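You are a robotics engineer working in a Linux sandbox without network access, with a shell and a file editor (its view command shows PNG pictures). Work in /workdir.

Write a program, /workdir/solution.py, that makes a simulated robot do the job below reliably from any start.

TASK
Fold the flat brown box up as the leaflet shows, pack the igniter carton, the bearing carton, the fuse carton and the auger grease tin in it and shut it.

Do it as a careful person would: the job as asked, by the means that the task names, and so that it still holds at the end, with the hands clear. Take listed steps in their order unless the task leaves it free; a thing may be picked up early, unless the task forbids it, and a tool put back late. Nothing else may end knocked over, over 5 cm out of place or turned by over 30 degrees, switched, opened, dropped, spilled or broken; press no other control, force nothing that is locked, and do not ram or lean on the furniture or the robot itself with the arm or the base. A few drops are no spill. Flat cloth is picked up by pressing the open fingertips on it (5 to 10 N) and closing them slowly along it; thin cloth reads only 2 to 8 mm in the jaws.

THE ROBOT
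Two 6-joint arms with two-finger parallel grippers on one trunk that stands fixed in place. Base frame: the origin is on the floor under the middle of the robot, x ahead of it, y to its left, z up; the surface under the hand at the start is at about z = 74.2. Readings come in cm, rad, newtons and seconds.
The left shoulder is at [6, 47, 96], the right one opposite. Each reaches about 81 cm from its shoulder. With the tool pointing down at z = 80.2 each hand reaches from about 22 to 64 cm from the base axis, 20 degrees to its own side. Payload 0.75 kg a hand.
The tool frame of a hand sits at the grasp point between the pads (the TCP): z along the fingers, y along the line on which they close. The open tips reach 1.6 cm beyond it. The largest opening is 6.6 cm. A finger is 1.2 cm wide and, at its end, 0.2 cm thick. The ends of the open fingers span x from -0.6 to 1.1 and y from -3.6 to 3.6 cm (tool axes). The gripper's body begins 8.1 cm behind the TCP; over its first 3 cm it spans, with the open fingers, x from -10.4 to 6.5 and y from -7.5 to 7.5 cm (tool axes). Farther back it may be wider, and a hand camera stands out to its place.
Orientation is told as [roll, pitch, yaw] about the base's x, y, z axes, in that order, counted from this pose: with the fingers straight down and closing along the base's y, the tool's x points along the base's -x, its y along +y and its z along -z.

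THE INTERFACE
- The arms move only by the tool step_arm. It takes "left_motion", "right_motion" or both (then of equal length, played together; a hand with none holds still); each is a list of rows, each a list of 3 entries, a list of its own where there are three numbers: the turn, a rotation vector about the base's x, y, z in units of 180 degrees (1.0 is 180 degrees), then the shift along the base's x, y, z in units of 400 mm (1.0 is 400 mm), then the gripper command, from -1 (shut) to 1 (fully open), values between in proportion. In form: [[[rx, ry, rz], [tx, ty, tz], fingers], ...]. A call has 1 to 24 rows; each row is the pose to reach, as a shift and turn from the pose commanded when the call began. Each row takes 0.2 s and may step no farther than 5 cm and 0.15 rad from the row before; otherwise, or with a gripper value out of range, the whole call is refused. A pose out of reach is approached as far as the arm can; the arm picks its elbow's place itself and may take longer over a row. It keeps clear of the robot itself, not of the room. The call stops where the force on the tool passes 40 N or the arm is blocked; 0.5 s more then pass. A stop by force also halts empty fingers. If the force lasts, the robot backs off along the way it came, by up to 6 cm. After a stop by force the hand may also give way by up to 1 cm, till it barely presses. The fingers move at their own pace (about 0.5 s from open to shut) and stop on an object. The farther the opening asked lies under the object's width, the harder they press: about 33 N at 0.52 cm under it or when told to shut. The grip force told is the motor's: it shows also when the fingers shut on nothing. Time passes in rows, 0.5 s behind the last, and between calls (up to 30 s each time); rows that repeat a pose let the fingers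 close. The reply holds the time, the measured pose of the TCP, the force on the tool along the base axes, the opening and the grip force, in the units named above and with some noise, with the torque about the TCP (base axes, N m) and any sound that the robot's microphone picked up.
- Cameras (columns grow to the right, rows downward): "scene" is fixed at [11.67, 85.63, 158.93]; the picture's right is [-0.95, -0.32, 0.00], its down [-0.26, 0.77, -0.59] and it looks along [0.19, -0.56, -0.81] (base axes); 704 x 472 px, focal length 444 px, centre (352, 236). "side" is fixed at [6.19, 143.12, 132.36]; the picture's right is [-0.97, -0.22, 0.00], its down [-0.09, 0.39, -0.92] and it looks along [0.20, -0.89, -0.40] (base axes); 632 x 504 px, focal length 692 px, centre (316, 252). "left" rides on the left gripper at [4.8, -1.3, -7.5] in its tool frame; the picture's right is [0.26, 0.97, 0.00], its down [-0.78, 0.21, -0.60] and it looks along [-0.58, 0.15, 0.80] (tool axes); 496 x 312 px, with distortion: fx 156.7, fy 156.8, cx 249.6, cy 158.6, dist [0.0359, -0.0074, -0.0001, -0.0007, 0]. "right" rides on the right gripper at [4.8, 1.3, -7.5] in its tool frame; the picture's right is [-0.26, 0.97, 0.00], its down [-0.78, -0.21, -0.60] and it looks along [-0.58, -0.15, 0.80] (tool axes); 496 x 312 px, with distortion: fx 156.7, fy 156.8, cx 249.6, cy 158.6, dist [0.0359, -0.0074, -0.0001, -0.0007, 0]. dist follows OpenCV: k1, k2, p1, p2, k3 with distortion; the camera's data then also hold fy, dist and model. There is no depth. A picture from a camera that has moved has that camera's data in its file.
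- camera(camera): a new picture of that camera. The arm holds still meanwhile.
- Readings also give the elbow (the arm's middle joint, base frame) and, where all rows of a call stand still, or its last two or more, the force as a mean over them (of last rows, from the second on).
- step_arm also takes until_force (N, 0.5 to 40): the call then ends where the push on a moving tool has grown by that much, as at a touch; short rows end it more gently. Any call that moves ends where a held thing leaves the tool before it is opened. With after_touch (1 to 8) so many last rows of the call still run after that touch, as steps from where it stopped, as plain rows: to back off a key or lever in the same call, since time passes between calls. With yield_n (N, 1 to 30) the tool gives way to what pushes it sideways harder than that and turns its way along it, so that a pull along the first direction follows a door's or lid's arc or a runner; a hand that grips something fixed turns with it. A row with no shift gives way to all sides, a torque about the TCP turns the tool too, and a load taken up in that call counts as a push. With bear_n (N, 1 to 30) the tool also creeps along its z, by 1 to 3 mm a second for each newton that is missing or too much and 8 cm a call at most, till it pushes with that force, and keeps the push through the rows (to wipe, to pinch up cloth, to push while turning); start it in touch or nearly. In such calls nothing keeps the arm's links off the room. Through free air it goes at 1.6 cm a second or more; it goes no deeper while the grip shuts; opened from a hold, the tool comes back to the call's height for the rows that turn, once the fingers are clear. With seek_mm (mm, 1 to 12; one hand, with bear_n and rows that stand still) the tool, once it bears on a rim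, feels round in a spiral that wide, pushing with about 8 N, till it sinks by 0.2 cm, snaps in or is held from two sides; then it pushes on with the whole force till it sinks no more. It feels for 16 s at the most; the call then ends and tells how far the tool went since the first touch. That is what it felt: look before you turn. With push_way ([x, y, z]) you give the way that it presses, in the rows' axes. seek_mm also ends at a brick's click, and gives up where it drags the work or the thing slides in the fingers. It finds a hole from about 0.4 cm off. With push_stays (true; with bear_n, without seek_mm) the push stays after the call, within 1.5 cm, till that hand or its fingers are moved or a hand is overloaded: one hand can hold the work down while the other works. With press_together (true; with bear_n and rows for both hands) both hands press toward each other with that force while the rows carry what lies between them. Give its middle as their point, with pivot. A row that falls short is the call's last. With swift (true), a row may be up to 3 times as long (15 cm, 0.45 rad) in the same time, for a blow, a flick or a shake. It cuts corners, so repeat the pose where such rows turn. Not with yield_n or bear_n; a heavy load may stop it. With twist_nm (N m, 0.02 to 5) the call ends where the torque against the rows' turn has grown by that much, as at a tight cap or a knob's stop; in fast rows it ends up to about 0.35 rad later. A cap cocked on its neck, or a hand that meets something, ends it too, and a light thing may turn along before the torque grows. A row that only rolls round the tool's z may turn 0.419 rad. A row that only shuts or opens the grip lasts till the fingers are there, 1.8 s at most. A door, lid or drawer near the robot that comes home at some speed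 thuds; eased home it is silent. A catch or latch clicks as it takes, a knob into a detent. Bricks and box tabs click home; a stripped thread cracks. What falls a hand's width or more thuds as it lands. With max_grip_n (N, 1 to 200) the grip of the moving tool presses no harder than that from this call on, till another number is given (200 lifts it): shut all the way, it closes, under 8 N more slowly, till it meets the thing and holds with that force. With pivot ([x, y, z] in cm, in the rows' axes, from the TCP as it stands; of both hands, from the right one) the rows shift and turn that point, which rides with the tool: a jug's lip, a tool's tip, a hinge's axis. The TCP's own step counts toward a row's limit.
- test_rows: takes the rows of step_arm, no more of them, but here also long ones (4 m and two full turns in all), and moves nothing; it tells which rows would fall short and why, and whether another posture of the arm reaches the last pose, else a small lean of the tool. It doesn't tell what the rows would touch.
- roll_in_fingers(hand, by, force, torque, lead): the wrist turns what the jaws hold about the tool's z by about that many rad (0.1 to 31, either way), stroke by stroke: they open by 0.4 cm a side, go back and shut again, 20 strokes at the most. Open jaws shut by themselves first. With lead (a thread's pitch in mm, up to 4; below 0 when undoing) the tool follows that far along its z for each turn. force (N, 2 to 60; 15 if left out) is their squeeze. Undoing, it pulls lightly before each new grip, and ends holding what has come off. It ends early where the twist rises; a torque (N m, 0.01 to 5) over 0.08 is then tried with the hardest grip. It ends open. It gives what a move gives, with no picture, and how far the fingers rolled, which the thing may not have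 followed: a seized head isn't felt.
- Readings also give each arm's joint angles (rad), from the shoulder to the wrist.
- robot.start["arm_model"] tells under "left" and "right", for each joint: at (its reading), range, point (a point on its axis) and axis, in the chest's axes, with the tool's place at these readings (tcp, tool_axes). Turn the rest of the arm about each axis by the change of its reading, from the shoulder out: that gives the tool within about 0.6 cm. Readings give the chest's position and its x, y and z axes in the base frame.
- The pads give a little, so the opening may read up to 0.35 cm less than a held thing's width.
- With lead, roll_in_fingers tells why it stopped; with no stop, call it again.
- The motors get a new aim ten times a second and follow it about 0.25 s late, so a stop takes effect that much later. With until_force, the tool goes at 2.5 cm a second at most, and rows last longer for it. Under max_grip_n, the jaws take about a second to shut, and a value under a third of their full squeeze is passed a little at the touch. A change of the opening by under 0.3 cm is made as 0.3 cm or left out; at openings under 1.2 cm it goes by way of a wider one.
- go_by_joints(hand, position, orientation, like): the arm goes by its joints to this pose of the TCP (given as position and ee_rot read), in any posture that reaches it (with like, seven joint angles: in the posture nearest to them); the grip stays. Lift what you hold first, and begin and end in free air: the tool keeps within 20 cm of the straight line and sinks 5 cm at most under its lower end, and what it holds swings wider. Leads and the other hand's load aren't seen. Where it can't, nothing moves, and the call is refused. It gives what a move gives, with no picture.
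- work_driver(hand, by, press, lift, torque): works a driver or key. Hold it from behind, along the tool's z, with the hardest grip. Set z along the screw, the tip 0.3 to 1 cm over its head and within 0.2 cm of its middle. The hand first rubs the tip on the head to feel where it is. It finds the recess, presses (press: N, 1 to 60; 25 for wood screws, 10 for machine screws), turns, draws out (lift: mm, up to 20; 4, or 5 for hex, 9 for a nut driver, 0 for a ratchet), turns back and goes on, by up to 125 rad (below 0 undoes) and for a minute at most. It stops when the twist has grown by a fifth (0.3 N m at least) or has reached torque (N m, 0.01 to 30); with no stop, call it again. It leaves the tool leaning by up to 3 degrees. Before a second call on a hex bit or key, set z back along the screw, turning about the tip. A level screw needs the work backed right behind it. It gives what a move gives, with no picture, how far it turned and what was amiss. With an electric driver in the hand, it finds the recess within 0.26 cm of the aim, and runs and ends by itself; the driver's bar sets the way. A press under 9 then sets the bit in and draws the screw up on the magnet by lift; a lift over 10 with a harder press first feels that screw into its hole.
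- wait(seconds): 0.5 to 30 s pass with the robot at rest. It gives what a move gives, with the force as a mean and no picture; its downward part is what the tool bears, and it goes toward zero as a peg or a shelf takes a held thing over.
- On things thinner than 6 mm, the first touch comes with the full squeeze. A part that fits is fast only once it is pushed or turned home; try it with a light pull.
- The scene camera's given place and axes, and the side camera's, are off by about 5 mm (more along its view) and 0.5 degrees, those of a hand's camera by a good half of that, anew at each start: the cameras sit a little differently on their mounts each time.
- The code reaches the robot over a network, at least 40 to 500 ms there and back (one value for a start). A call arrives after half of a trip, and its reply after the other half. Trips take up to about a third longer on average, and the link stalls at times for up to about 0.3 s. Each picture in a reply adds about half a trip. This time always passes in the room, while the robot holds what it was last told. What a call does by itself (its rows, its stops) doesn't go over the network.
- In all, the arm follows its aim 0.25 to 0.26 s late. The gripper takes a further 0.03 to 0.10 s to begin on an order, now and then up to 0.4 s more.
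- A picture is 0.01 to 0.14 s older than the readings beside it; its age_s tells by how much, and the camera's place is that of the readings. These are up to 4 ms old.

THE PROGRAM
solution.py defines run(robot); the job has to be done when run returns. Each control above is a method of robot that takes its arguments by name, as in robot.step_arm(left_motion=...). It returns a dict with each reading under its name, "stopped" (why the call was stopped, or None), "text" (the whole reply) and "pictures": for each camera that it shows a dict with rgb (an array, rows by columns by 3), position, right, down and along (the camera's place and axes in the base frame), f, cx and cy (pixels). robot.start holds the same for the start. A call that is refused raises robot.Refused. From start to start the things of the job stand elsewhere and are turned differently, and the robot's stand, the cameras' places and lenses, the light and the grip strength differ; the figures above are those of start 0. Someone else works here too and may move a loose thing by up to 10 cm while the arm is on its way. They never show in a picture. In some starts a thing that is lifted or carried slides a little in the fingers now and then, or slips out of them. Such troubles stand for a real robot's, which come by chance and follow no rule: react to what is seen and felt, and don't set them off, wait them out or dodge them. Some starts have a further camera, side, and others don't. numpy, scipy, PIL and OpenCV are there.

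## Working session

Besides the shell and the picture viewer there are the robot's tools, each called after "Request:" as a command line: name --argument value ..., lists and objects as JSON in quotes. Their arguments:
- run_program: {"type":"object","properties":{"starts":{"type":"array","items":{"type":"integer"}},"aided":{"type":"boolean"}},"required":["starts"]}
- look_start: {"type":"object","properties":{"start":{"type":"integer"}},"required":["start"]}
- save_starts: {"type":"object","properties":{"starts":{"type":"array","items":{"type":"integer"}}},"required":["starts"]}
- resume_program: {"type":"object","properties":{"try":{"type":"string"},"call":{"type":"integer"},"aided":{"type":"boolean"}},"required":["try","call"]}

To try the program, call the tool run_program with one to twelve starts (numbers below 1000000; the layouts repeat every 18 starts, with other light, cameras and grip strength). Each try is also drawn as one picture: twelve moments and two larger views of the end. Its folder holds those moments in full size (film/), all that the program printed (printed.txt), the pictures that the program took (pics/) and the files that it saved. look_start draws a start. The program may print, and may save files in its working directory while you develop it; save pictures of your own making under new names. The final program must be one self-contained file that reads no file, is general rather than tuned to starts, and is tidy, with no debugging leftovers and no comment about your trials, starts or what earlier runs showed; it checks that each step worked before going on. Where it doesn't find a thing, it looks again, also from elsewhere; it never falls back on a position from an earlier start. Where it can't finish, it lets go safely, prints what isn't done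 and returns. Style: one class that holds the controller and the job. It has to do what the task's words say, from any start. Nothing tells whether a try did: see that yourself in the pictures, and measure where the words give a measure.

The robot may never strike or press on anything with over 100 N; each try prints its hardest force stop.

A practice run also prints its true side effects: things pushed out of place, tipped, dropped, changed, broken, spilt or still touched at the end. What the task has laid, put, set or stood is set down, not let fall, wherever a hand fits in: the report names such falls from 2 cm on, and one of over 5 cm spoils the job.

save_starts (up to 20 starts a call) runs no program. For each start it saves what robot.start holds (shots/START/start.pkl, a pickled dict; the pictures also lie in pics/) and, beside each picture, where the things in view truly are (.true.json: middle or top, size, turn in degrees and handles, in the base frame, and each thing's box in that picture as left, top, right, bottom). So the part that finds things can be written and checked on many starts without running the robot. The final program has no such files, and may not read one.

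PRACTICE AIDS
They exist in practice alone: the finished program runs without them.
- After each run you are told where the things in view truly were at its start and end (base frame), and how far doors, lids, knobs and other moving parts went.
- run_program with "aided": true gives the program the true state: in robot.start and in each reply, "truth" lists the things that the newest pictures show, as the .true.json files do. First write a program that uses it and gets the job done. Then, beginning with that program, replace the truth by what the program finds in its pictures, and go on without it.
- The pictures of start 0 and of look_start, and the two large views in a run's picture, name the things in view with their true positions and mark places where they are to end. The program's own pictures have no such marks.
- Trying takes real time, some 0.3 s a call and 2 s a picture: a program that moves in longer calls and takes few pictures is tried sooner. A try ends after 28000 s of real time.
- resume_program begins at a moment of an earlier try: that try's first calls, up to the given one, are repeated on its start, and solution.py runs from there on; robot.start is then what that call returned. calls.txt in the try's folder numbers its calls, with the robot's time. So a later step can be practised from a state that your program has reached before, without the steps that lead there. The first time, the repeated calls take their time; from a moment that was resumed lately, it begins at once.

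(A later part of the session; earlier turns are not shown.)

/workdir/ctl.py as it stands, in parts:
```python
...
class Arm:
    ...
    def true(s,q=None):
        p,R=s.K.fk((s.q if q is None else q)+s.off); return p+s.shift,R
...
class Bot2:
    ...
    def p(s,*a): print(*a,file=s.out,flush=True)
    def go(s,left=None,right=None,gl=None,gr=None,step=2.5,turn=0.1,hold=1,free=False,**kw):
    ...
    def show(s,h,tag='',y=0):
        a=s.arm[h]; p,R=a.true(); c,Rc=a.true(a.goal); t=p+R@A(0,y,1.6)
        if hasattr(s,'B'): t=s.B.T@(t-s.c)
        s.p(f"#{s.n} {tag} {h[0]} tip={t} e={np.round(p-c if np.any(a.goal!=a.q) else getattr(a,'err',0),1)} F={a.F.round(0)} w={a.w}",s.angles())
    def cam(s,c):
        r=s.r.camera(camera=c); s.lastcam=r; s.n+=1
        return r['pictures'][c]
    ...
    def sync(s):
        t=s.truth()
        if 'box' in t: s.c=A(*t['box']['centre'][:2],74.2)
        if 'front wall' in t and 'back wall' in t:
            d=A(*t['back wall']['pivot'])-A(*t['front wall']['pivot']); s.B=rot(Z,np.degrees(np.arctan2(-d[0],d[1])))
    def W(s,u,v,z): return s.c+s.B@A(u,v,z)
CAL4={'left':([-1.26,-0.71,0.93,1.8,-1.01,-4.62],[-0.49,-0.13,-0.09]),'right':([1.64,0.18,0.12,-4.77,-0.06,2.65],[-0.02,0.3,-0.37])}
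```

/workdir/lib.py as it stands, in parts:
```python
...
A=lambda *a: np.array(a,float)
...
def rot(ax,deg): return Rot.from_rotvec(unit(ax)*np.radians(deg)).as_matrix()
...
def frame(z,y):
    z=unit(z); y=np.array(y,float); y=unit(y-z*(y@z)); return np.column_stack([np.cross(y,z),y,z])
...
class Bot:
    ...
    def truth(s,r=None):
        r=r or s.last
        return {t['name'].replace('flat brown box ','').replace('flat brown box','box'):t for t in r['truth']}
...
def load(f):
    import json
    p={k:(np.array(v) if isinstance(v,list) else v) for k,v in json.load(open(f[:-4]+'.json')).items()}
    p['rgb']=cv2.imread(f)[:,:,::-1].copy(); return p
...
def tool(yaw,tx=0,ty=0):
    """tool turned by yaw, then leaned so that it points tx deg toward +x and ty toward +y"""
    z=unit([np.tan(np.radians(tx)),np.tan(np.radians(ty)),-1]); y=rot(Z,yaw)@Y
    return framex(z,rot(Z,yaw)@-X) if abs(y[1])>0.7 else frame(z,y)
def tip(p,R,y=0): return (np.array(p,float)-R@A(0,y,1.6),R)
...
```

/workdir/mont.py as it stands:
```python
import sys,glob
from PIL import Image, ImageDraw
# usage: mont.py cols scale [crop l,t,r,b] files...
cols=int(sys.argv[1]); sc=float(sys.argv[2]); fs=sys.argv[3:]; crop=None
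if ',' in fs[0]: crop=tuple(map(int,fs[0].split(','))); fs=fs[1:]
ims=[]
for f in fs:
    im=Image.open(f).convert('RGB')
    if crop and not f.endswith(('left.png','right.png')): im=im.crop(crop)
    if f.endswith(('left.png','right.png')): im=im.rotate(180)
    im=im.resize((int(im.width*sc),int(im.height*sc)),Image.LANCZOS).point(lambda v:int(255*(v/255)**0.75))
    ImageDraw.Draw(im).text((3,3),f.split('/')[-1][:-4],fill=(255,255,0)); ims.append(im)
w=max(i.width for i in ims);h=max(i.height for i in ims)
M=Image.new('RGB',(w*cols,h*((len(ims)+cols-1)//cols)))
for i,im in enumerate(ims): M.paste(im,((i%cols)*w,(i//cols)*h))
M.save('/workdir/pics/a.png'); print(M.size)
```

Request:
run_program --starts '[4]' --aided true

```text
start 4: the program ran to its end; ended at 168 s after 41 calls; force stops 0; side effects: spares box is still touched; picture: runs/013_start4/film.png
truly, at the start (base frame, cm): flat brown box middle [36.3, 9.4, 74.3], turned 3.0 degrees; igniter carton middle [39.6, -16.9, 75.3], turned -72.0 degrees; flat brown box inside top [36.3, 9.5, 74.5], turned 3.0 degrees; bearing carton middle [51.0, -24.7, 75.2], turned 140.0 degrees; fuse carton middle [36.7, -28.7, 75.2], turned -78.0 degrees; auger grease tin middle [53.1, -12.3, 75.3], turned -42.0 degrees; flat brown box front wall middle [37.0, -2.2, 74.3], turned to -0.0 degrees (shut 90.0, open 0.0); flat brown box left side middle [23.7, 8.6, 74.3], turned to 0.0 degrees (shut 90.0, open 0.0); flat brown box wall top middle [37.2, -5.0, 74.3], turned to -0.0 degrees (shut 90.0, open 0.0); flat brown box left front ear middle [24.5, -3.1, 74.3], turned to -0.0 degrees (shut 90.0, open 0.0); flat brown box back wall middle [35.7, 21.0, 74.3], turned to -0.0 degrees (shut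 90.0, open 0.0); flat brown box right side middle [48.9, 10.1, 74.3], turned to 0.0 degrees (shut 90.0, open 0.0); flat brown box inner wall middle [37.4, -7.8, 74.3], turned to 0.0 degrees (shut 90.0, open 0.0); flat brown box right front ear middle [49.6, -1.6, 74.3], turned to -0.0 degrees (shut 90.0, open 0.0); flat brown box left back ear middle [23.1, 20.2, 74.3], turned to 0.0 degrees (shut 90.0, open 0.0); flat brown box right back ear middle [48.2, 21.7, 74.3], turned to 0.0 degrees (shut 90.0, open 0.0)
truly, at the end (base frame, cm): flat brown box middle [34.9, 9.3, 74.3], turned 0.0 degrees; igniter carton middle [39.6, -16.9, 75.3], turned -72.0 degrees; flat brown box inside top [34.9, 9.5, 74.5], turned 0.0 degrees; bearing carton middle [51.0, -24.7, 75.2], turned 140.0 degrees; fuse carton middle [36.7, -28.7, 75.2], turned -78.0 degrees; auger grease tin middle [53.1, -12.3, 75.3], turned -42.0 degrees; flat brown box front wall middle [35.0, -2.3, 74.4], turned to 0.0 degrees (shut 90.0, open 0.0); flat brown box wall top middle [35.0, -5.1, 74.4], turned to -0.0 degrees (shut 90.0, open 0.0); flat brown box right side middle [47.5, 9.4, 74.4], turned to 0.0 degrees (shut 90.0, open 0.0); flat brown box right back ear middle [47.4, 21.0, 74.4], turned to 0.0 degrees (shut 90.0, open 0.0); flat brown box inner wall middle [35.0, -7.8, 74.4], turned to -0.0 degrees (shut 90.0, open 0.0); flat brown box back wall middle [34.8, 20.9, 74.3], turned to 0.0 degrees (shut 90.0, open 0.0); flat brown box right front ear middle [47.6, -2.3, 74.4], turned to 0.0 degrees (shut 90.0, open 0.0); flat brown box left side middle [22.3, 9.2, 74.4], turned to 0.0 degrees (shut 90.0, open 0.0); flat brown box left front ear middle [22.4, -2.5, 74.4], turned to 0.0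 degrees (shut 90.0, open 0.0); flat brown box right lid wing middle [46.3, 32.5, 74.4], turned to 0.0 degrees (shut 90.0, open 0.0)
truly, parts that move: flat brown box front wall turns from 90 (shut) to 0 (open) degrees: -0 at the start, -0 to -0 on the way, 0 at the end; flat brown box left side turns from 90 (shut) to 0 (open) degrees: 0 at the start, 0 to 0 on the way, 0 at the end; flat brown box wall top turns from 90 (shut) to 0 (open) degrees: -0 at the start, -0 to -0 on the way, -0 at the end; flat brown box left front ear turns from 90 (shut) to 0 (open) degrees: -0 at the start, -0 to -0 on the way, 0 at the end; flat brown box back wall turns from 90 (shut) to 0 (open) degrees: -0 at the start, -0 to -0 on the way, 0 at the end; flat brown box right side turns from 90 (shut) to 0 (open) degrees: 0 at the start, 0 to 0.7 on the way, 0 at the end; flat brown box inner wall turns from 90 (shut) to 0 (open) degrees: 0 at the start, 0 to 0 on the way, -0 at the end; flat brown box right front ear turns from 90 (shut) to 0 (open) degrees: -0 at the start, -0 to -0 on the way, 0 at the end
```

```bash
cd /workdir && cat $(ls -d runs/* | tail -1)/log.txt
```

```text
{'D': np.float64(53.1), 'j4': -56, 'j5': 72, 'j6': 83, 'W': array([56.1, 30.5, 89.4]), 'El': array([ 33.1,  38.1, 107.2])} {'D': np.float64(58.9), 'j4': 34, 'j5': 54, 'j6': -67, 'W': array([49.7, -7.7, 92.5]), 'El': array([ 28.4, -26.9, 101.5])}
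   !! joints right [ 40.  69.  35.  39.  59. -68.]
#3 hover r tip=[ 8.93 -5.36  0.99] e=[-0.1  0.1 -0.2] F=[2. 1. 2.] w=6.59  box=[36.3, 9.4, 74.3],3.0,0
#3 hover l tip=[16.37  4.46  0.66] e=[-0.  -0.1 -0.1] F=[-7.  2.  2.] w=6.59 
   !! joints right [ 40.  70.  35.  39.  58. -68.]
   >> ['right hand out of reach, approached as far as the arm can: row 1 (row 1: joint 2 at its end (1 is at the shoulder); short by 1.1 cm and 0.017 rad)']
#4 press r tip=[ 8.76 -5.73  0.33] e=[-0.2 -0.2 -0.3] F=[ 9. 10. 14.] w=6.57 
#4 press l tip=[16.39  4.5   0.65] e=[ 0.3 -0.1  0.2] F=[ 8. -2. -0.] w=6.59 
   !! joints right [ 40.  69.  37.  39.  58. -68.]
#5 grip r tip=[ 9.4  -6.02  0.37] e=[-0.1 -0.5 -0.2] F=[1. 2. 3.] w=5.08 RS=1 box=[36.1, 9.3, 74.4],3.0,0
#6 lift r tip=[ 9.78 -6.12  0.39] e=[-0.3 -0.6 -0.4] F=[4. 3. 5.] w=2.67  box=[35.8, 9.3, 74.4],2.0,0
#7 in l tip=[15.18  4.62  0.64] e=[0.3 0.1 0.2] F=[ 8. -2. -2.] w=6.59  box=[36.2, 9.4, 74.4],3.0,0
#10 open r tip=[ 8.75 -6.27  0.27] e=[-0.2 -0.7 -0.3] F=[-6. -6. 16.] w=6.57  box=[35.3, 9.5, 74.4],1.0,0
#11 10 l tip=[14.39  4.66  1.02] e=[-0.1  0.1 -0.1] F=[ 6. -3. -3.] w=6.59 
#12 20 l tip=[14.49  4.61  1.69] e=[ 0.1  0.  -0.1] F=[ 5. -2. -4.] w=6.59 
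#13 35 l tip=[13.99  4.48  2.76] e=[ 0.1 -0.1 -0. ] F=[ 6. -2. -2.] w=6.59 
#14 50 l tip=[13.2   4.56  3.44] e=[ 0.  -0.  -0.2] F=[ 6. -2. -2.] w=6.59 
#15 65 l tip=[12.21  4.61  4.06] e=[-0.1  0.  -0.2] F=[ 6. -3. -3.] w=6.59 
#16 rel l tip=[15.89  4.51  2.28] e=[-0.2 -0.1 -0.1] F=[-7.  2.  2.] w=6.59 
#20 hold r tip=[ 0.79 -4.78  0.48] e=[-0.2 -0.3 -0.2] F=[ 1.  3. 13.] w=2.1  box=[35.1, 9.5, 74.3],1.0,0
#22 80 l tip=[11.18  4.56  4.3 ] e=[-0.1 -0.  -0.3] F=[ 6. -2. -3.] w=6.59  box=[34.9, 9.4, 74.3],1.0,0
#23 rel l tip=[13.82  4.56  2.15] e=[-0.3 -0.  -0.3] F=[-6.  2.  2.] w=6.59 
#23 wait l tip=[13.82  4.56  2.15] e=[-0.3 -0.  -0.3] F=[-6.  2.  2.] w=6.59  box=[34.9, 9.3, 74.3],1.0,0
#24 95 l tip=[10.13  4.52  4.52] e=[-0.  -0.1 -0.2] F=[ 6. -2. -2.] w=6.59  box=[34.9, 9.3, 74.3],0.0,0
#25 rel l tip=[13.37  4.62  3.33] e=[-0.1  0.1 -0. ] F=[-6.  2.  2.] w=6.59 
#25 wait l tip=[13.37  4.62  3.33] e=[-0.1  0.1 -0. ] F=[-6.  2.  2.] w=6.59 
#26 110 l tip=[9.13 4.59 4.32] e=[ 0.1 -0.  -0.2] F=[ 6. -2. -3.] w=6.59 
#27 rel l tip=[12.55  4.47  4.05] e=[-0.  -0.1 -0. ] F=[-6.  2.  1.] w=6.59 
#27 wait l tip=[12.55  4.47  4.05] e=[-0.  -0.1 -0. ] F=[-6.  2.  1.] w=6.59 
#28 125 l tip=[8.06 4.67 3.82] e=[-0.   0.1 -0.2] F=[ 6. -2. -3.] w=6.59 
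#29 rel l tip=[11.54  4.44  4.35] e=[-0.1 -0.1 -0.2] F=[-5.  3.  3.] w=6.59 
#29 wait l tip=[11.54  4.44  4.35] e=[-0.1 -0.1 -0.2] F=[-5.  3.  3.] w=6.59 
#30 140 l tip=[7.12 4.5  3.25] e=[-0.1 -0.1 -0.1] F=[ 4. -1. -1.] w=6.59 
#31 rel l tip=[10.59  4.62  4.6 ] e=[ 0.1  0.  -0.1] F=[-5.  3.  2.] w=6.59 
#31 wait l tip=[10.59  4.62  4.6 ] e=[ 0.1  0.  -0.1] F=[-5.  3.  2.] w=6.59 
#32 155 l tip=[6.7  4.49 2.49] e=[ 0.1 -0.1  0.1] F=[ 1. -0.  1.] w=6.59 
#33 rel l tip=[9.31 4.59 4.5 ] e=[-0.1  0.  -0.1] F=[-5.  2.  1.] w=6.59 
#33 wait l tip=[9.31 4.59 4.5 ] e=[-0.1  0.  -0.1] F=[-5.  2.  1.] w=6.59 
```

```bash
cd /workdir && cat >> ctl.py <<'EOF'
cs=lambda a:(np.cos(np.radians(a)),np.sin(np.radians(a)))
def low(p,R,y):
    x=0.6*np.sign(-R[2,0]) if abs(R[2,0])>0.05 else 0
    return p-R@A(x,y,1.6),R
EOF
cat > solution.py <<'EOF'
import sys; sys.path.insert(0,'/workdir')
from ctl import *
def run(robot):
    b=Bot2(robot,CAL4); b.c=A(36.32,9.42,74.2); b.B=B=rot(Z,3.45); W=b.W; L=b.arm['left']; Rt=b.arm['right']
    v=5
    hold=lambda z: low(W(1,-5,z),b.B@tool(90,0,35),0)
    b.go(right=hold(5),gr=-1,free=True); b.go(right=hold(1),free=True); Rt.at=A(0,0,1.6); Rt.push=A(0,0,-20); b.go(right=hold(.3)); b.show('right','hold')
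    def pose(t,w,z=.3): return tip(W(9.0,v,z),b.B@rot(Y,-t)@tool(-90),-w/2)
    def up(N0,N,t0,top,turn):
        w=6.6
        for z in (6,2,0.8): b.go(left=pose(-2.5,w,z),gl=1,free=True,max_grip_n=200)
        L.at=A(0,-w/2,1.6); L.push=A(0,0,-20)
        b.go(left=pose(-2.5,w)); b.show('left','press',-w/2)
        w=6.05
        b.go(left=pose(-2.5,w),gl=-1,max_grip_n=N0,hold=5); b.show('left','grip',-L.w/2)
        b.go(left=pose(t0,w),hold=0,turn=0.05); b.show('left','t0',-L.w/2)
        b.go(left=pose(top,w),turn=turn,max_grip_n=N); b.show('left',top,-L.w/2)
        L.push=A(0,0,0)
        b.go(left=pose(top,w,1),hold=0);b.go(gl=1,max_grip_n=200,hold=2); b.show('left','open',-w/2)
        b.go(left=[pose(top,w,8),pose(0,w,10)]); b.sync()
        return b.truth()['right side']['now']
    for a in ((7,13,0,30,0.14),(10,10,-2,30,0.14),(8,18,1,30,0.14),(18,18,-2,25,0.05)):
        b.p(a)
        if up(*a)>5: break
    else: return
    r,s=30,35
    zz=cs(s)[0]*A(-cs(r)[1],0,-cs(r)[0])+cs(s)[1]*A(0,-1,0); n=A(-cs(r)[0],0,cs(r)[1])
    Rw=frame(zz,-n)
    def wedge(u,z): return low(W(u,5,z),b.B@Rw,3.3)
    for z in (6,2,0.6): b.go(left=wedge(16.2,z),gl=1,free=True)
    L.at=A(0,3.3,1.6); L.push=A(0,0,-3); b.go(left=wedge(15.8,0)); b.show('left','press',3.3)
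    b.go(left=wedge(14.6,0),step=0.5); b.show('left','in',3.3); L.push=A(0,0,0)
    arc=lambda a,r=4.2: wedge(10.15+r*cs(a)[0]+.15*cs(a)[1],.15+r*cs(a)[1]-.15*cs(a)[0])
    a0=0
    for a in (15,35,50,65,80,95,110,125,140,155):
        b.go(left=[arc(x) for x in range(a0,a+1,5)],step=0.6); b.show('left',a,3.3)
        if b.truth()['right side']['now']<a/2: return
        a0=a
        if a<50: continue
        a0=a-50
        b.go(left=[arc(x) for x in range(a,a0-1,-10)],step=1); b.show('left','rel',3.3)
        b.last=robot.wait(seconds=15); b.show('left','wait',3.3); b.sync()
    b.cam('side'); b.cam('left')
EOF
```

```text
(no output)
```

Request:
run_program --starts '[4]' --aided true

```text
start 4: the program ran to its end; ended at 77 s after 43 calls; force stops 1, the hardest at 49 N; side effects: none; picture: runs/014_start4/film.png
truly, at the start (base frame, cm): flat brown box middle [36.3, 9.4, 74.3], turned 3.0 degrees; igniter carton middle [39.6, -16.9, 75.3], turned -72.0 degrees; flat brown box inside top [36.3, 9.5, 74.5], turned 3.0 degrees; bearing carton middle [51.0, -24.7, 75.2], turned 140.0 degrees; fuse carton middle [36.7, -28.7, 75.2], turned -78.0 degrees; auger grease tin middle [53.1, -12.3, 75.3], turned -42.0 degrees; flat brown box front wall middle [37.0, -2.2, 74.3], turned to -0.0 degrees (shut 90.0, open 0.0); flat brown box left side middle [23.7, 8.6, 74.3], turned to 0.0 degrees (shut 90.0, open 0.0); flat brown box wall top middle [37.2, -5.0, 74.3], turned to -0.0 degrees (shut 90.0, open 0.0); flat brown box left front ear middle [24.5, -3.1, 74.3], turned to -0.0 degrees (shut 90.0, open 0.0); flat brown box back wall middle [35.7, 21.0, 74.3], turned to -0.0 degrees (shut 90.0, open 0.0); flat brown box right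 side middle [48.9, 10.1, 74.3], turned to 0.0 degrees (shut 90.0, open 0.0); flat brown box inner wall middle [37.4, -7.8, 74.3], turned to 0.0 degrees (shut 90.0, open 0.0); flat brown box right front ear middle [49.6, -1.6, 74.3], turned to -0.0 degrees (shut 90.0, open 0.0); flat brown box left back ear middle [23.1, 20.2, 74.3], turned to 0.0 degrees (shut 90.0, open 0.0); flat brown box right back ear middle [48.2, 21.7, 74.3], turned to 0.0 degrees (shut 90.0, open 0.0)
truly, at the end (base frame, cm): flat brown box middle [33.3, 9.6, 74.4], turned 5.0 degrees; igniter carton middle [39.6, -16.9, 75.3], turned -72.0 degrees; flat brown box inside top [33.3, 9.8, 74.5], turned 5.0 degrees; bearing carton middle [51.0, -24.7, 75.2], turned 140.0 degrees; fuse carton middle [36.7, -28.7, 75.2], turned -78.0 degrees; auger grease tin middle [53.1, -12.3, 75.3], turned -42.0 degrees; flat brown box front wall middle [34.3, -2.0, 74.4], turned to 0.0 degrees (shut 90.0, open 0.0); flat brown box wall top middle [34.5, -4.8, 74.4], turned to 0.0 degrees (shut 90.0, open 0.0); flat brown box right front ear middle [46.8, -1.1, 74.4], turned to 0.1 degrees (shut 90.0, open 0.0); flat brown box right side middle [45.9, 10.6, 74.4], turned to 0.0 degrees (shut 90.0, open 0.0); flat brown box inner wall middle [34.7, -7.5, 74.4], turned to 0.0 degrees (shut 90.0, open 0.0); flat brown box right back ear middle [44.9, 22.2, 74.4], turned to 0.3 degrees (shut 90.0, open 0.0); flat brown box left front ear middle [21.7, -3.2, 74.4], turned to 0.0 degrees (shut 90.0, open 0.0); flat brown box back wall middle [32.3, 21.2, 74.4], turned to 0.0 degrees (shut 90.0, open 0.0); flat brown box left side middle [20.7, 8.5, 74.4], turned to 0.0 degrees (shut 90.0, open 0.0); flat brown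 box right lid wing middle [43.0, 33.5, 74.4], turned to 0.0 degrees (shut 90.0, open 0.0)
truly, parts that move: flat brown box front wall turns from 90 (shut) to 0 (open) degrees: -0 at the start, -0 to -0 on the way, 0 at the end; flat brown box left side turns from 90 (shut) to 0 (open) degrees: 0 at the start, 0 to 0 on the way, 0 at the end; flat brown box wall top turns from 90 (shut) to 0 (open) degrees: -0 at the start, -0 to -0 on the way, 0 at the end; flat brown box left front ear turns from 90 (shut) to 0 (open) degrees: -0 at the start, -0 to -0 on the way, 0 at the end; flat brown box back wall turns from 90 (shut) to 0 (open) degrees: -0 at the start, -0 to -0 on the way, 0 at the end; flat brown box right side turns from 90 (shut) to 0 (open) degrees: 0 at the start, 0 to 4.5 on the way, 0 at the end; flat brown box inner wall turns from 90 (shut) to 0 (open) degrees: 0 at the start, 0 to 0 on the way, 0 at the end; flat brown box right front ear turns from 90 (shut) to 0 (open) degrees: -0 at the start, -0 to 0.1 on the way, 0.1 at the end
```

```bash
cd /workdir && cat $(ls -d runs/* | tail -1)/log.txt
```

```text
#3 hold r tip=[ 0.87 -4.74  0.44] e=[-0.1 -0.2 -0.2] F=[-2. -7. 21.] w=0.0  box=[36.4, 9.4, 74.3],3.0,0
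(7, 13, 0, 30, 0.14)
#7 press l tip=[8.88 4.96 0.37] e=[-0.1 -0.1  0.1] F=[-4. -1. 28.] w=6.48 
#8 grip l tip=[9.   5.02 0.37] e=[0.  0.  0.1] F=[ 6. -4.  8.] w=6.09 
#9 t0 l tip=[8.94 5.07 0.34] e=[-0.   0.1  0. ] F=[ 9. -6.  9.] w=6.08 RS=3
#10 30 l tip=[9.22 5.04 0.49] e=[-0.8 -0.  -0.4] F=[ 3. -3.  2.] w=3.63  box=[36.4, 9.5, 74.3],4.0,0
#12 open l tip=[8.42 5.35 0.65] e=[-0.5  0.3 -0.4] F=[-0. -1. -2.] w=6.59 
   >> ['stopped in row 8 (right hand): the force on the tool passed its limit at 49 N (the readings are from after the stop); the commanded pose is now the measured one']
   STOP stopped in row 8 (right hand): the force on the tool passed its limit at 49 N (the readings are from after the stop); the commanded pose is now the measured one
(10, 10, -2, 30, 0.14)
#17 press l tip=[9.13 4.95 0.37] e=[ 0.1 -0.   0.1] F=[-3.  2. 24.] w=6.48  box=[36.4, 9.5, 74.4],4.0,0
#18 grip l tip=[9.32 4.98 0.34] e=[ 0.2 -0.   0.1] F=[ 6. -2.  8.] w=5.75  box=[36.5, 9.5, 74.3],4.0,0
#19 t0 l tip=[9.36 4.98 0.36] e=[0.2 0.  0.1] F=[ 6. -4. 10.] w=5.75 RS=1
#20 30 l tip=[9.45 5.01 0.51] e=[-0.4 -0.  -0.3] F=[-0. -4.  6.] w=3.93  box=[36.6, 9.6, 74.3],4.0,0
#22 open l tip=[8.79 4.89 0.81] e=[-0.2 -0.2 -0.2] F=[-0.  1. -2.] w=6.59 
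(8, 18, 1, 30, 0.14)
#27 press l tip=[8.93 5.18 0.4 ] e=[-0.1  0.2  0.1] F=[-6.  4. 19.] w=6.51 
#28 grip l tip=[9.01 5.28 0.33] e=[-0.   0.3  0.1] F=[ 6. -5.  9.] w=6.05  box=[36.7, 9.6, 74.3],4.0,0
#29 t0 l tip=[9.03 5.23 0.35] e=[-0.   0.2  0.1] F=[ 7. -3. 11.] w=6.03 RS=4
#30 30 l tip=[9.75 5.46 0.52] e=[-0.8  0.4 -0.7] F=[ 0. -2.  5.] w=2.55  box=[36.8, 9.6, 74.3],4.0,0
#32 open l tip=[8.54 5.34 0.65] e=[-0.5  0.3 -0.4] F=[ 0. -0. -2.] w=6.59  box=[36.6, 9.6, 74.4],4.0,0
(18, 18, -2, 25, 0.05)
#37 press l tip=[9.05 5.24 0.32] e=[0.  0.2 0. ] F=[-2.  3. 25.] w=6.54  box=[36.6, 9.6, 74.3],4.0,0
#38 grip l tip=[10.56  5.3   0.41] e=[0.3 0.3 0.2] F=[ 5. -3.  5.] w=3.58  box=[35.7, 9.4, 74.4],4.0,0
#39 t0 l tip=[11.54  5.33  0.37] e=[0.4 0.4 0.2] F=[ 7. -3.  7.] w=1.83  box=[35.0, 9.4, 74.4],4.0,0
#40 25 l tip=[11.29  5.64  0.43] e=[-0.5  0.6 -1.1] F=[ 7. -5.  4.] w=0.0  box=[33.5, 9.6, 74.4],5.0,0
#42 open l tip=[8.66 5.37 0.69] e=[-0.3  0.3 -0.3] F=[ 2. -2. -2.] w=6.57  box=[33.3, 9.6, 74.4],5.0,0
```

```bash
cd /workdir && cat plot.py | head -30; python3 - <<'EOF'
import json,glob
for s in range(18):
    T={}
    for f in glob.glob(f'shots/{s}/pics/*.true.json'):
        d=json.load(open(f)); d=d if isinstance(d,list) else d.get('things',d)
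        for t in d: T[t['name']]=t
    l=T.get('box leaflet'); b=T.get('flat brown box')
    print(s,b and (b['centre'][:2],b['yaw']),'L',l and (l['centre'],l['yaw'],l['size']),[ (n[0],[round(x) for x in T[n]['centre'][:2]]) for n in T if 'carton' in n or 'tin' in n])
EOF
```

```text
import numpy as np, cv2
def scatter(panels,cols,f='/workdir/pics/a.png',w=300,h=220):
    rows=(len(panels)+cols-1)//cols; M=np.full((rows*h,cols*w,3),255,'u1')
    for i,(title,series) in enumerate(panels):
        im=M[(i//cols)*h:(i//cols+1)*h,(i%cols)*w:(i%cols+1)*w]
        xs=np.concatenate([s[0] for s in series]); ys=np.concatenate([s[1] for s in series])
        x0,x1,y0,y1=xs.min(),xs.max()+1e-9,ys.min(),ys.max()+1e-9
        T=lambda x,y:(int(35+(x-x0)/(x1-x0)*(w-45)),int(h-18-(y-y0)/(y1-y0)*(h-38)))
        if y0<0<y1: cv2.line(im,T(x0,0),T(x1,0),(200,200,200))
        if x0<0<x1: cv2.line(im,T(0,y0),T(0,y1),(200,200,200))
        for s,c in zip(series,[(200,0,0),(0,0,220),(0,150,0),(0,150,200),(150,0,150),(0,0,0)]):
            for x,y in zip(*s[:2]): cv2.circle(im,T(x,y),2,c,-1)
        for t,p in((title,(40,12)),(f'{y1:.3g}',(0,24)),(f'{y0:.3g}',(0,h-18)),(f'{x0:.3g}',(30,h-4)),(f'{x1:.3g}',(w-45,h-4))): cv2.putText(im,t,p,0,0.38,(0,0,0),1,cv2.LINE_AA)
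    cv2.imwrite(f,M)
0 ([31.2, 32.9], -3.0) L ([66.6, 29.3, 87.5], -101.0, [42.0, 19.3, 26.5]) [('i', [25, -4]), ('b', [34, -17]), ('f', [46, 7]), ('a', [48, -9])]
1 ([43.3, 11.5], 9.0) L None [('i', [40, -28]), ('b', [60, -23]), ('f', [44, -19]), ('a', [37, -41])]
2 ([34.2, 27.7], 4.0) L None [('i', [38, -15]), ('b', [25, -11]), ('f', [26, 1]), ('a', [44, 3])]
3 ([33.9, 24.9], -19.0) L ([62.9, 17.9, 87.5], -101.0, [42.0, 19.3, 26.5]) [('i', [34, -7]), ('b', [23, -6]), ('f', [35, -20]), ('a', [44, -5])]
4 ([36.3, 9.4], 3.0) L None [('i', [40, -17]), ('b', [51, -25]), ('f', [37, -29]), ('a', [53, -12])]
5 ([47.6, 28.1], 20.0) L None [('i', [39, 0]), ('b', [52, -13]), ('f', [28, -7]), ('a', [51, -2])]
6 ([38.7, 18.2], -11.0) L None [('i', [29, -9]), ('b', [54, -9]), ('f', [47, -17]), ('a', [45, -8])]
7 ([30.8, 24.1], 9.0) L ([62.1, 31.1, 87.5], -88.0, [42.0, 19.3, 26.5]) [('i', [31, -3]), ('b', [33, -21]), ('f', [42, -2]), ('a', [39, -10])]
8 ([28.5, 28.2], 4.0) L ([64.6, 27.3, 87.5], -103.0, [42.0, 19.3, 26.5]) [('i', [30, 0]), ('b', [24, -10]), ('f', [40, -20]), ('a', [44, 0])]
9 ([28.5, 15.0], 23.0) L ([60.7, 19.2, 87.5], -87.0, [42.0, 19.3, 26.5]) [('i', [35, -37]), ('b', [22, -26]), ('f', [44, -10]), ('a', [25, -14])]
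10 ([38.1, 10.4], 0.0) L None [('i', [33, -21]), ('b', [33, -36]), ('f', [45, -30]), ('a', [57, -8])]
11 ([34.3, 12.0], 9.0) L None [('i', [41, -11]), ('b', [47, -24]), ('f', [57, -8]), ('a', [33, -19])]
12 ([40.1, 10.2], 23.0) L None [('i', [37, -23]), ('b', [53, -25]), ('f', [48, -16]), ('a', [49, -39])]
13 ([44.7, 22.0], -12.0) L None [('i', [28, -8]), ('b', [38, -12]), ('f', [40, -22]), ('a', [48, -3])]
14 ([33.8, 18.7], -8.0) L ([60.8, 16.9, 87.5], -92.0, [42.0, 19.3, 26.5]) [('i', [28, -12]), ('b', [47, -19]), ('f', [32, -29]), ('a', [42, -9])]
15 ([30.1, 15.9], -20.0) L None [('i', [30, -30]), ('b', [48, -15]), ('f', [33, -21]), ('a', [26, -9])]
16 ([31.7, 14.8], -1.0) L None [('i', [33, -19]), ('b', [44, -25]), ('f', [50, -15]), ('a', [34, -31])]
17 ([38.7, 25.0], 11.0) L None [('i', [45, -4]), ('b', [25, -22]), ('f', [36, -13]), ('a', [53, -13])]
```

View /workdir/runs/014_start4/film.png

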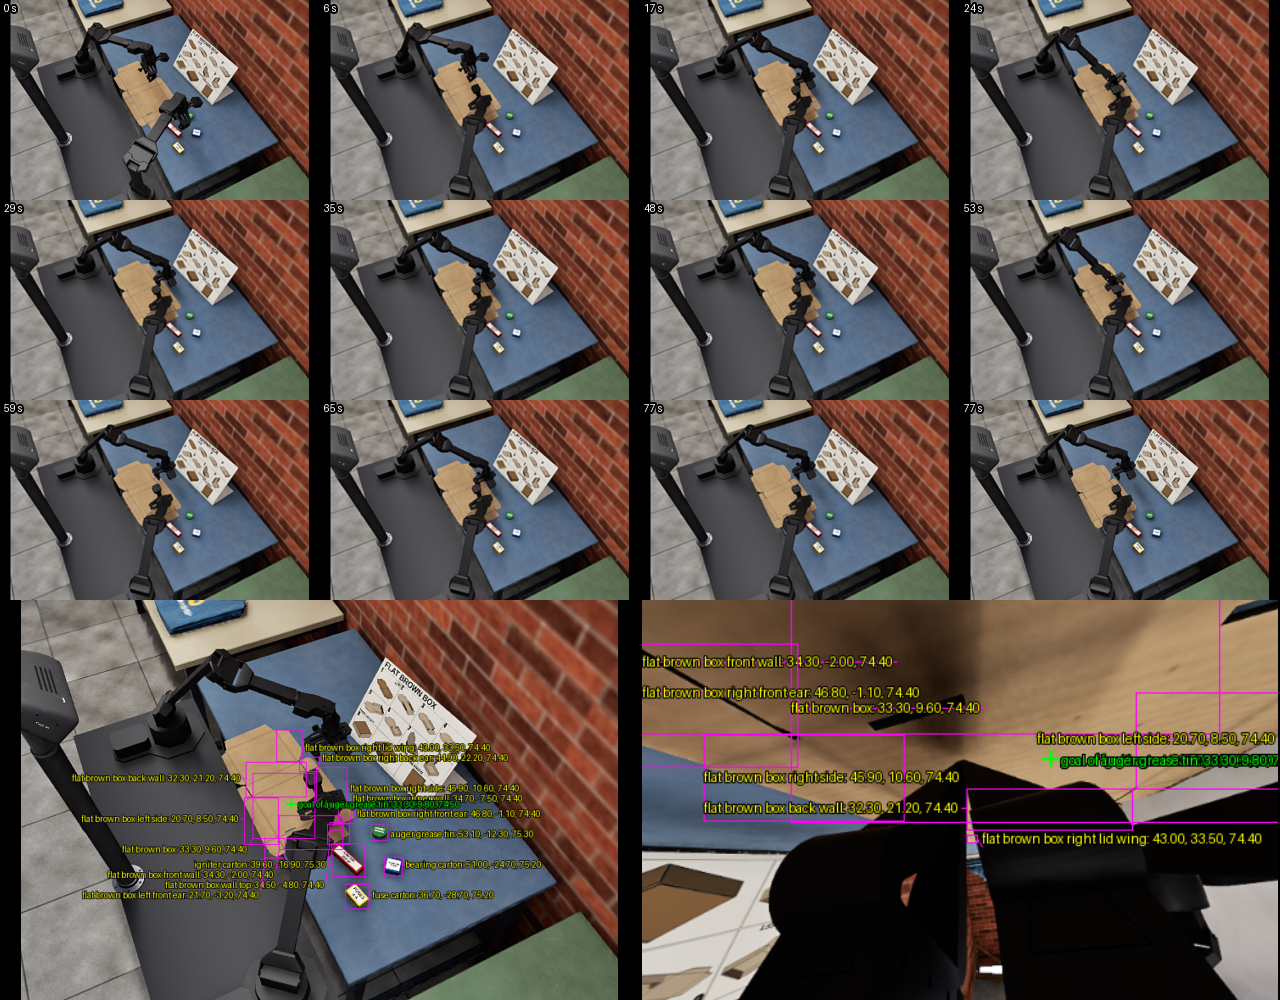

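```bash
cd /workdir && cat > solution.py <<'EOF'
import sys; sys.path.insert(0,'/workdir')
from ctl import *
def run(robot):
    b=Bot2(robot,CAL4); b.c=A(36.32,9.42,74.2); b.B=B=rot(Z,3.45); W=b.W; L=b.arm['left']; Rt=b.arm['right']
    def two(z): return dict(left=low(W(0,7,z),b.B@tool(-90,0,-25),0),right=low(W(0,-7,z),b.B@tool(90,0,30),0))
    b.go(**two(5),gl=-1,gr=-1,free=True); b.go(**two(1),free=True)
    L.at=Rt.at=A(0,0,1.6); L.push=Rt.push=A(0,0,-8); b.go(**two(.3))
    b.c=A(31.5,6.5,74.2); b.B=np.eye(3); b.go(**two(.3),step=1); L.push=Rt.push=A(0,0,0); b.go(**two(5)); b.sync(); b.show('left','drag')
    def pinch(t,w,z=.3,u=9.0): return low(W(u,-6,z),b.B@rot(Y,-t)@tool(90,0,30),w/2)
    r,s=20,30
    zz=cs(s)[0]*A(-cs(r)[1],0,-cs(r)[0])+cs(s)[1]*A(0,-1,0); n=A(-cs(r)[0],0,cs(r)[1])
    Rw=frame(zz,-n)
    def wedge(u,z): return low(W(u,5,z),b.B@Rw,3.3)
    arc=lambda a,r=4.2: wedge(10.15+r*cs(a)[0]+.15*cs(a)[1],.15+r*cs(a)[1]-.15*cs(a)[0])
    for tr in range(3):
        for z in (6,2,0.8): b.go(right=pinch(-2.5,6.6,z),left=wedge(16.2,z-.3),gl=1,gr=1,free=True)
        b.show('right','hover',3.3); b.show('left','hover',3.3)
        Rt.at=A(0,3.3,1.6); Rt.push=A(0,0,-18); L.at=A(0,3.3,1.6); L.push=A(0,0,-2)
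        b.go(right=pinch(-2.5,6.6),left=wedge(15.8,0)); b.show('right','press',3.3); b.show('left','press',3.3)
        b.go(right=pinch(-2.5,6.1),gr=-1,max_grip_n=9,hold=5); b.show('right','grip',Rt.w/2); w=Rt.w
        b.go(right=pinch(5,w),turn=0.05); b.show('right','lift',Rt.w/2)
        if b.truth()['right side']['now']>4: break
        L.push=Rt.push=A(0,0,0); b.go(right=pinch(0,w,3),left=wedge(16.2,3)); b.sync()
    else: return
    L.push=A(0,0,0)
    b.go(left=wedge(14.7,0.1),step=0.5); b.show('left','in',3.3)
    b.cam('left'); b.cam('right')
    L.push=A(-8,0,3)
    b.go(left=wedge(14.6,1.0),step=0.4); b.show('left','up',3.3)
    b.go(right=pinch(0,6.6),gr=1,hold=2); b.show('right','open',3.3)
    for a in (20,35,50,65):
        L.push=6*A(-1,0,cs(a)[0])
        b.go(left=arc(a),step=0.5); b.show('left',a,3.3)
    L.push=A(0,0,0)
    b.go(left=arc(20,6)); b.show('left','rel',3.3)
    if b.truth()['right side']['now']<10: return
    Rt.push=A(0,0,0); b.go(right=pinch(0,6.6,7)); b.go(right=pinch(0,6.6,7,-3),gr=-1,max_grip_n=200,free=True); b.sync()
    hold=lambda z: low(W(1,-5,z),b.B@tool(90,0,35),0)
    b.go(right=hold(1),free=True); Rt.at=A(0,0,1.6); Rt.push=A(0,0,-20); b.go(right=hold(.3)); b.show('right','hold')
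    b.go(left=arc(20))
    a0=20
    for a in (80,95,110,125,140,155):
        b.go(left=[arc(x) for x in range(a0,a+1,5)],step=0.6); b.show('left',a,3.3)
        a0=a-50
        b.go(left=[arc(x) for x in range(a,a0-1,-10)],step=1); b.show('left','rel',3.3)
        b.last=robot.wait(seconds=15); b.show('left','wait',3.3); b.sync()
    b.cam('side'); b.cam('left')
EOF
```

```text
(no output)
```

Request:
run_program --starts '[4]' --aided true

```text
start 4: the program ran to its end; ended at 35 s after 21 calls; force stops 0; side effects: spares box right side is still touched; picture: runs/015_start4/film.png
truly, at the start (base frame, cm): flat brown box middle [36.3, 9.4, 74.3], turned 3.0 degrees; igniter carton middle [39.6, -16.9, 75.3], turned -72.0 degrees; flat brown box inside top [36.3, 9.5, 74.5], turned 3.0 degrees; bearing carton middle [51.0, -24.7, 75.2], turned 140.0 degrees; fuse carton middle [36.7, -28.7, 75.2], turned -78.0 degrees; auger grease tin middle [53.1, -12.3, 75.3], turned -42.0 degrees; flat brown box front wall middle [37.0, -2.2, 74.3], turned to -0.0 degrees (shut 90.0, open 0.0); flat brown box left side middle [23.7, 8.6, 74.3], turned to 0.0 degrees (shut 90.0, open 0.0); flat brown box wall top middle [37.2, -5.0, 74.3], turned to -0.0 degrees (shut 90.0, open 0.0); flat brown box left front ear middle [24.5, -3.1, 74.3], turned to -0.0 degrees (shut 90.0, open 0.0); flat brown box back wall middle [35.7, 21.0, 74.3], turned to -0.0 degrees (shut 90.0, open 0.0); flat brown box right side middle [48.9, 10.1, 74.3], turned to 0.0 degrees (shut 90.0, open 0.0); flat brown box inner wall middle [37.4, -7.8, 74.3], turned to 0.0 degrees (shut 90.0, open 0.0); flat brown box right front ear middle [49.6, -1.6, 74.3], turned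 to -0.0 degrees (shut 90.0, open 0.0); flat brown box left back ear middle [23.1, 20.2, 74.3], turned to 0.0 degrees (shut 90.0, open 0.0); flat brown box right back ear middle [48.2, 21.7, 74.3], turned to 0.0 degrees (shut 90.0, open 0.0)
truly, at the end (base frame, cm): flat brown box middle [31.6, 5.8, 74.4], turned 7.0 degrees; igniter carton middle [39.1, -18.7, 75.3], turned -63.0 degrees; flat brown box inside top [31.6, 6.0, 74.5], turned 7.0 degrees; bearing carton middle [51.0, -24.7, 75.2], turned 140.0 degrees; fuse carton middle [36.7, -28.7, 75.2], turned -78.0 degrees; auger grease tin middle [53.1, -12.3, 75.3], turned -42.0 degrees; flat brown box right front ear middle [45.6, -4.2, 74.4], turned to 0.1 degrees (shut 90.0, open 0.0); flat brown box right side middle [44.1, 7.5, 74.3], turned to -0.0 degrees (shut 90.0, open 0.0); flat brown box right back ear middle [42.6, 18.9, 74.4], turned to 0.1 degrees (shut 90.0, open 0.0); flat brown box front wall middle [33.1, -5.7, 74.4], turned to 0.0 degrees (shut 90.0, open 0.0); flat brown box wall top middle [33.5, -8.5, 74.4], turned to 0.1 degrees (shut 90.0, open 0.0); flat brown box inner wall middle [33.8, -11.2, 74.4], turned to 0.1 degrees (shut 90.0, open 0.0); flat brown box back wall middle [30.1, 17.4, 74.4], turned to 0.0 degrees (shut 90.0, open 0.0); flat brown box right lid wing middle [40.1, 30.2, 74.4], turned to 0.0 degrees (shut 90.0, open 0.0); flat brown box lid middle [28.7, 28.4, 74.4], turned to -0.0 degrees (shut 90.0, open 0.0); flat brown box left front ear middle [20.6, -7.5, 74.4], turned to 0.0 degrees (shut 90.0, open 0.0)
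truly, parts that move: flat brown box front wall turns from 90 (shut) to 0 (open) degrees: -0 at the start, -0 to 0.2 on the way, 0 at the end; flat brown box left side turns from 90 (shut) to 0 (open) degrees: 0 at the start, 0 to 0 on the way, 0 at the end; flat brown box wall top turns from 90 (shut) to 0 (open) degrees: -0 at the start, -0 to 0.1 on the way, 0.1 at the end; flat brown box left front ear turns from 90 (shut) to 0 (open) degrees: -0 at the start, -0 to -0 on the way, 0 at the end; flat brown box back wall turns from 90 (shut) to 0 (open) degrees: -0 at the start, -0 to -0 on the way, 0 at the end; flat brown box right side turns from 90 (shut) to 0 (open) degrees: 0 at the start, 0 to 6.4 on the way, -0 at the end; flat brown box inner wall turns from 90 (shut) to 0 (open) degrees: 0 at the start, 0 to 0.1 on the way, 0.1 at the end; flat brown box right front ear turns from 90 (shut) to 0 (open) degrees: -0 at the start, -0 to 0.1 on the way, 0.1 at the end
```

```bash
cd /workdir && cat $(ls -d runs/* | tail -1)/log.txt
```

```text
#5 drag l tip=[-1.48  5.95  4.98] e=[-0.1  0.  -0.3] F=[-0.  1. -2.] w=0.0  box=[33.1, 7.1, 74.4],2.0,0
#8 hover r tip=[ 8.95 -5.47  1.18] e=[-0.1  0.   0.1] F=[-5. -5.  1.] w=6.59 
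#8 hover l tip=[16.37  4.5   0.77] e=[ 0.1  0.  -0. ] F=[-2.  2.  2.] w=6.59 
#9 press r tip=[ 8.84 -5.75  0.29] e=[-0.2 -0.2 -0.3] F=[-8. -6. 18.] w=6.52  box=[33.1, 7.1, 74.3],2.0,0
#9 press l tip=[16.39  4.49  0.46] e=[0.5 0.  0.2] F=[ 7.  2. 14.] w=6.52 
#10 grip r tip=[ 9.15 -5.83  0.21] e=[ 0.  -0.3 -0.3] F=[3. 2. 7.] w=5.89  box=[33.3, 7.1, 74.3],2.0,0
#11 lift r tip=[ 9.06 -5.9   0.36] e=[ 0.  -0.4 -0.2] F=[8. 7. 8.] w=5.73 RS=6 box=[33.2, 7.0, 74.4],2.0,0
#12 in l tip=[15.33  4.61  0.5 ] e=[0.5 0.1 0.1] F=[ 8. -2. -1.] w=6.59  box=[33.4, 7.0, 74.4],3.0,0
#15 up l tip=[13.33  3.93  0.84] e=[-1.3 -0.5 -0.4] F=[ 5. -3. -3.] w=6.59  box=[32.6, 5.7, 74.4],10.0,0
#16 open r tip=[ 9.52 -6.07  0.29] e=[ 0.5 -0.6 -0.3] F=[-1. -3. 17.] w=6.57  box=[31.6, 5.8, 74.4],7.0,0
#17 20 l tip=[13.62  3.82  1.85] e=[-0.6 -0.6  0.1] F=[ 7. -3. -2.] w=6.59 
#18 35 l tip=[13.23  3.9   2.85] e=[-0.5 -0.5  0.2] F=[ 6. -2. -3.] w=6.59 
#19 50 l tip=[12.36  4.04  3.41] e=[-0.6 -0.4 -0.1] F=[ 6. -3. -2.] w=6.59 
#20 65 l tip=[11.52  4.14  3.83] e=[-0.6 -0.3 -0.3] F=[ 5. -2. -2.] w=6.59 
#21 rel l tip=[16.07  4.54  2.21] e=[ 0.1  0.1 -0.1] F=[-6.  3.  1.] w=6.59 
```

```bash
cd /workdir && ls runs/015*/pics && cat runs/015*/calls.txt | sed -n 8,18p | cut -c1-200 && python3 mont.py 2 1.6 runs/015*/pics/01[34]*.png
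```

```text
000_left.json
000_left.png
000_right.json
000_right.png
000_scene.json
000_scene.png
000_side.json
000_side.png
017_left.json
017_left.png
018_right.json
018_right.png
8 16.4 s step_arm
9 17.6 s step_arm
10 19.7 s step_arm
11 21.3 s step_arm
12 23.0 s step_arm
13 23.3 s camera
14 23.9 s camera
15 25.7 s step_arm
16 27.1 s step_arm
17 28.6 s step_arm
18 30.2 s step_armTraceback (most recent call last):
  File "/workdir/mont.py", line 8, in <module>
    im=Image.open(f).convert('RGB')
       ~~~~~~~~~~^^^
    fp = builtins.open(filename, "rb")
FileNotFoundError: [Errno 2] No such file or directory: 'runs/015*/pics/01[34]*.png'
```

View /workdir/pics/a.png

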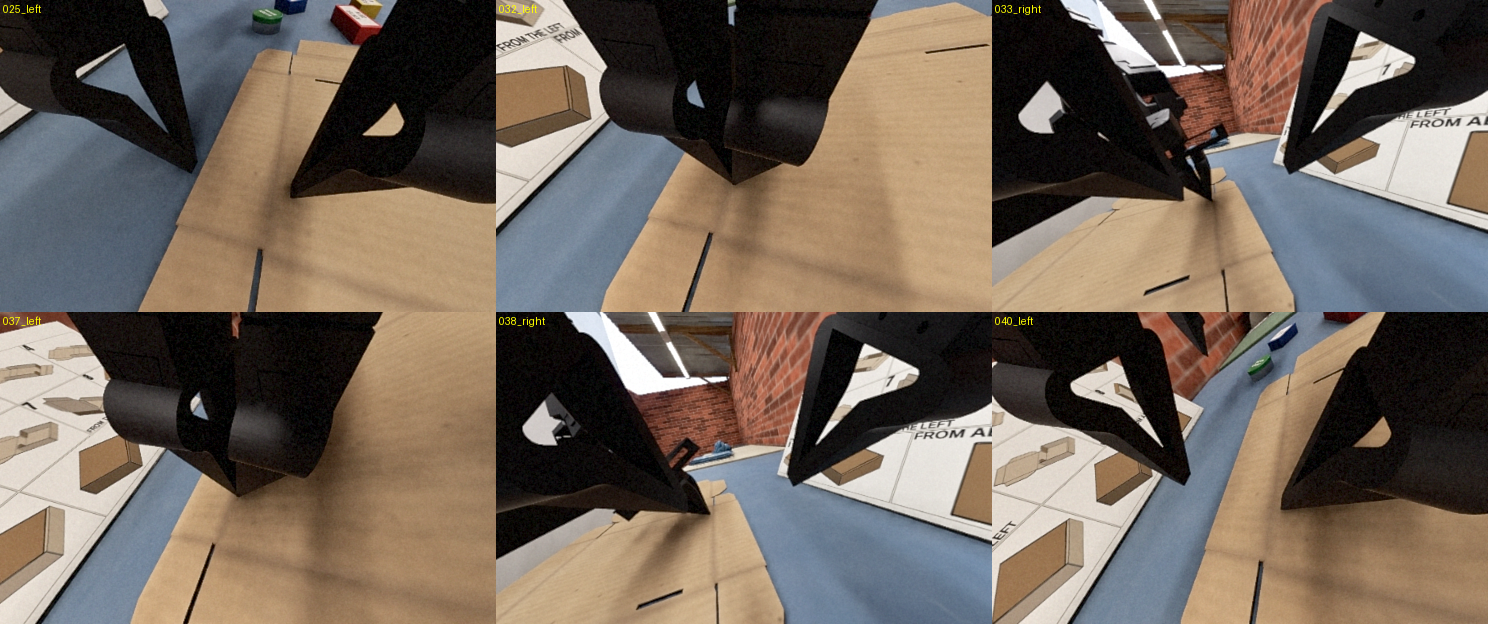

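```bash
cd /workdir && python3 mont.py 2 1.5 runs/015_start4/pics/017_left.png runs/015_start4/pics/018_right.png
```

```text
(1488, 468)
```

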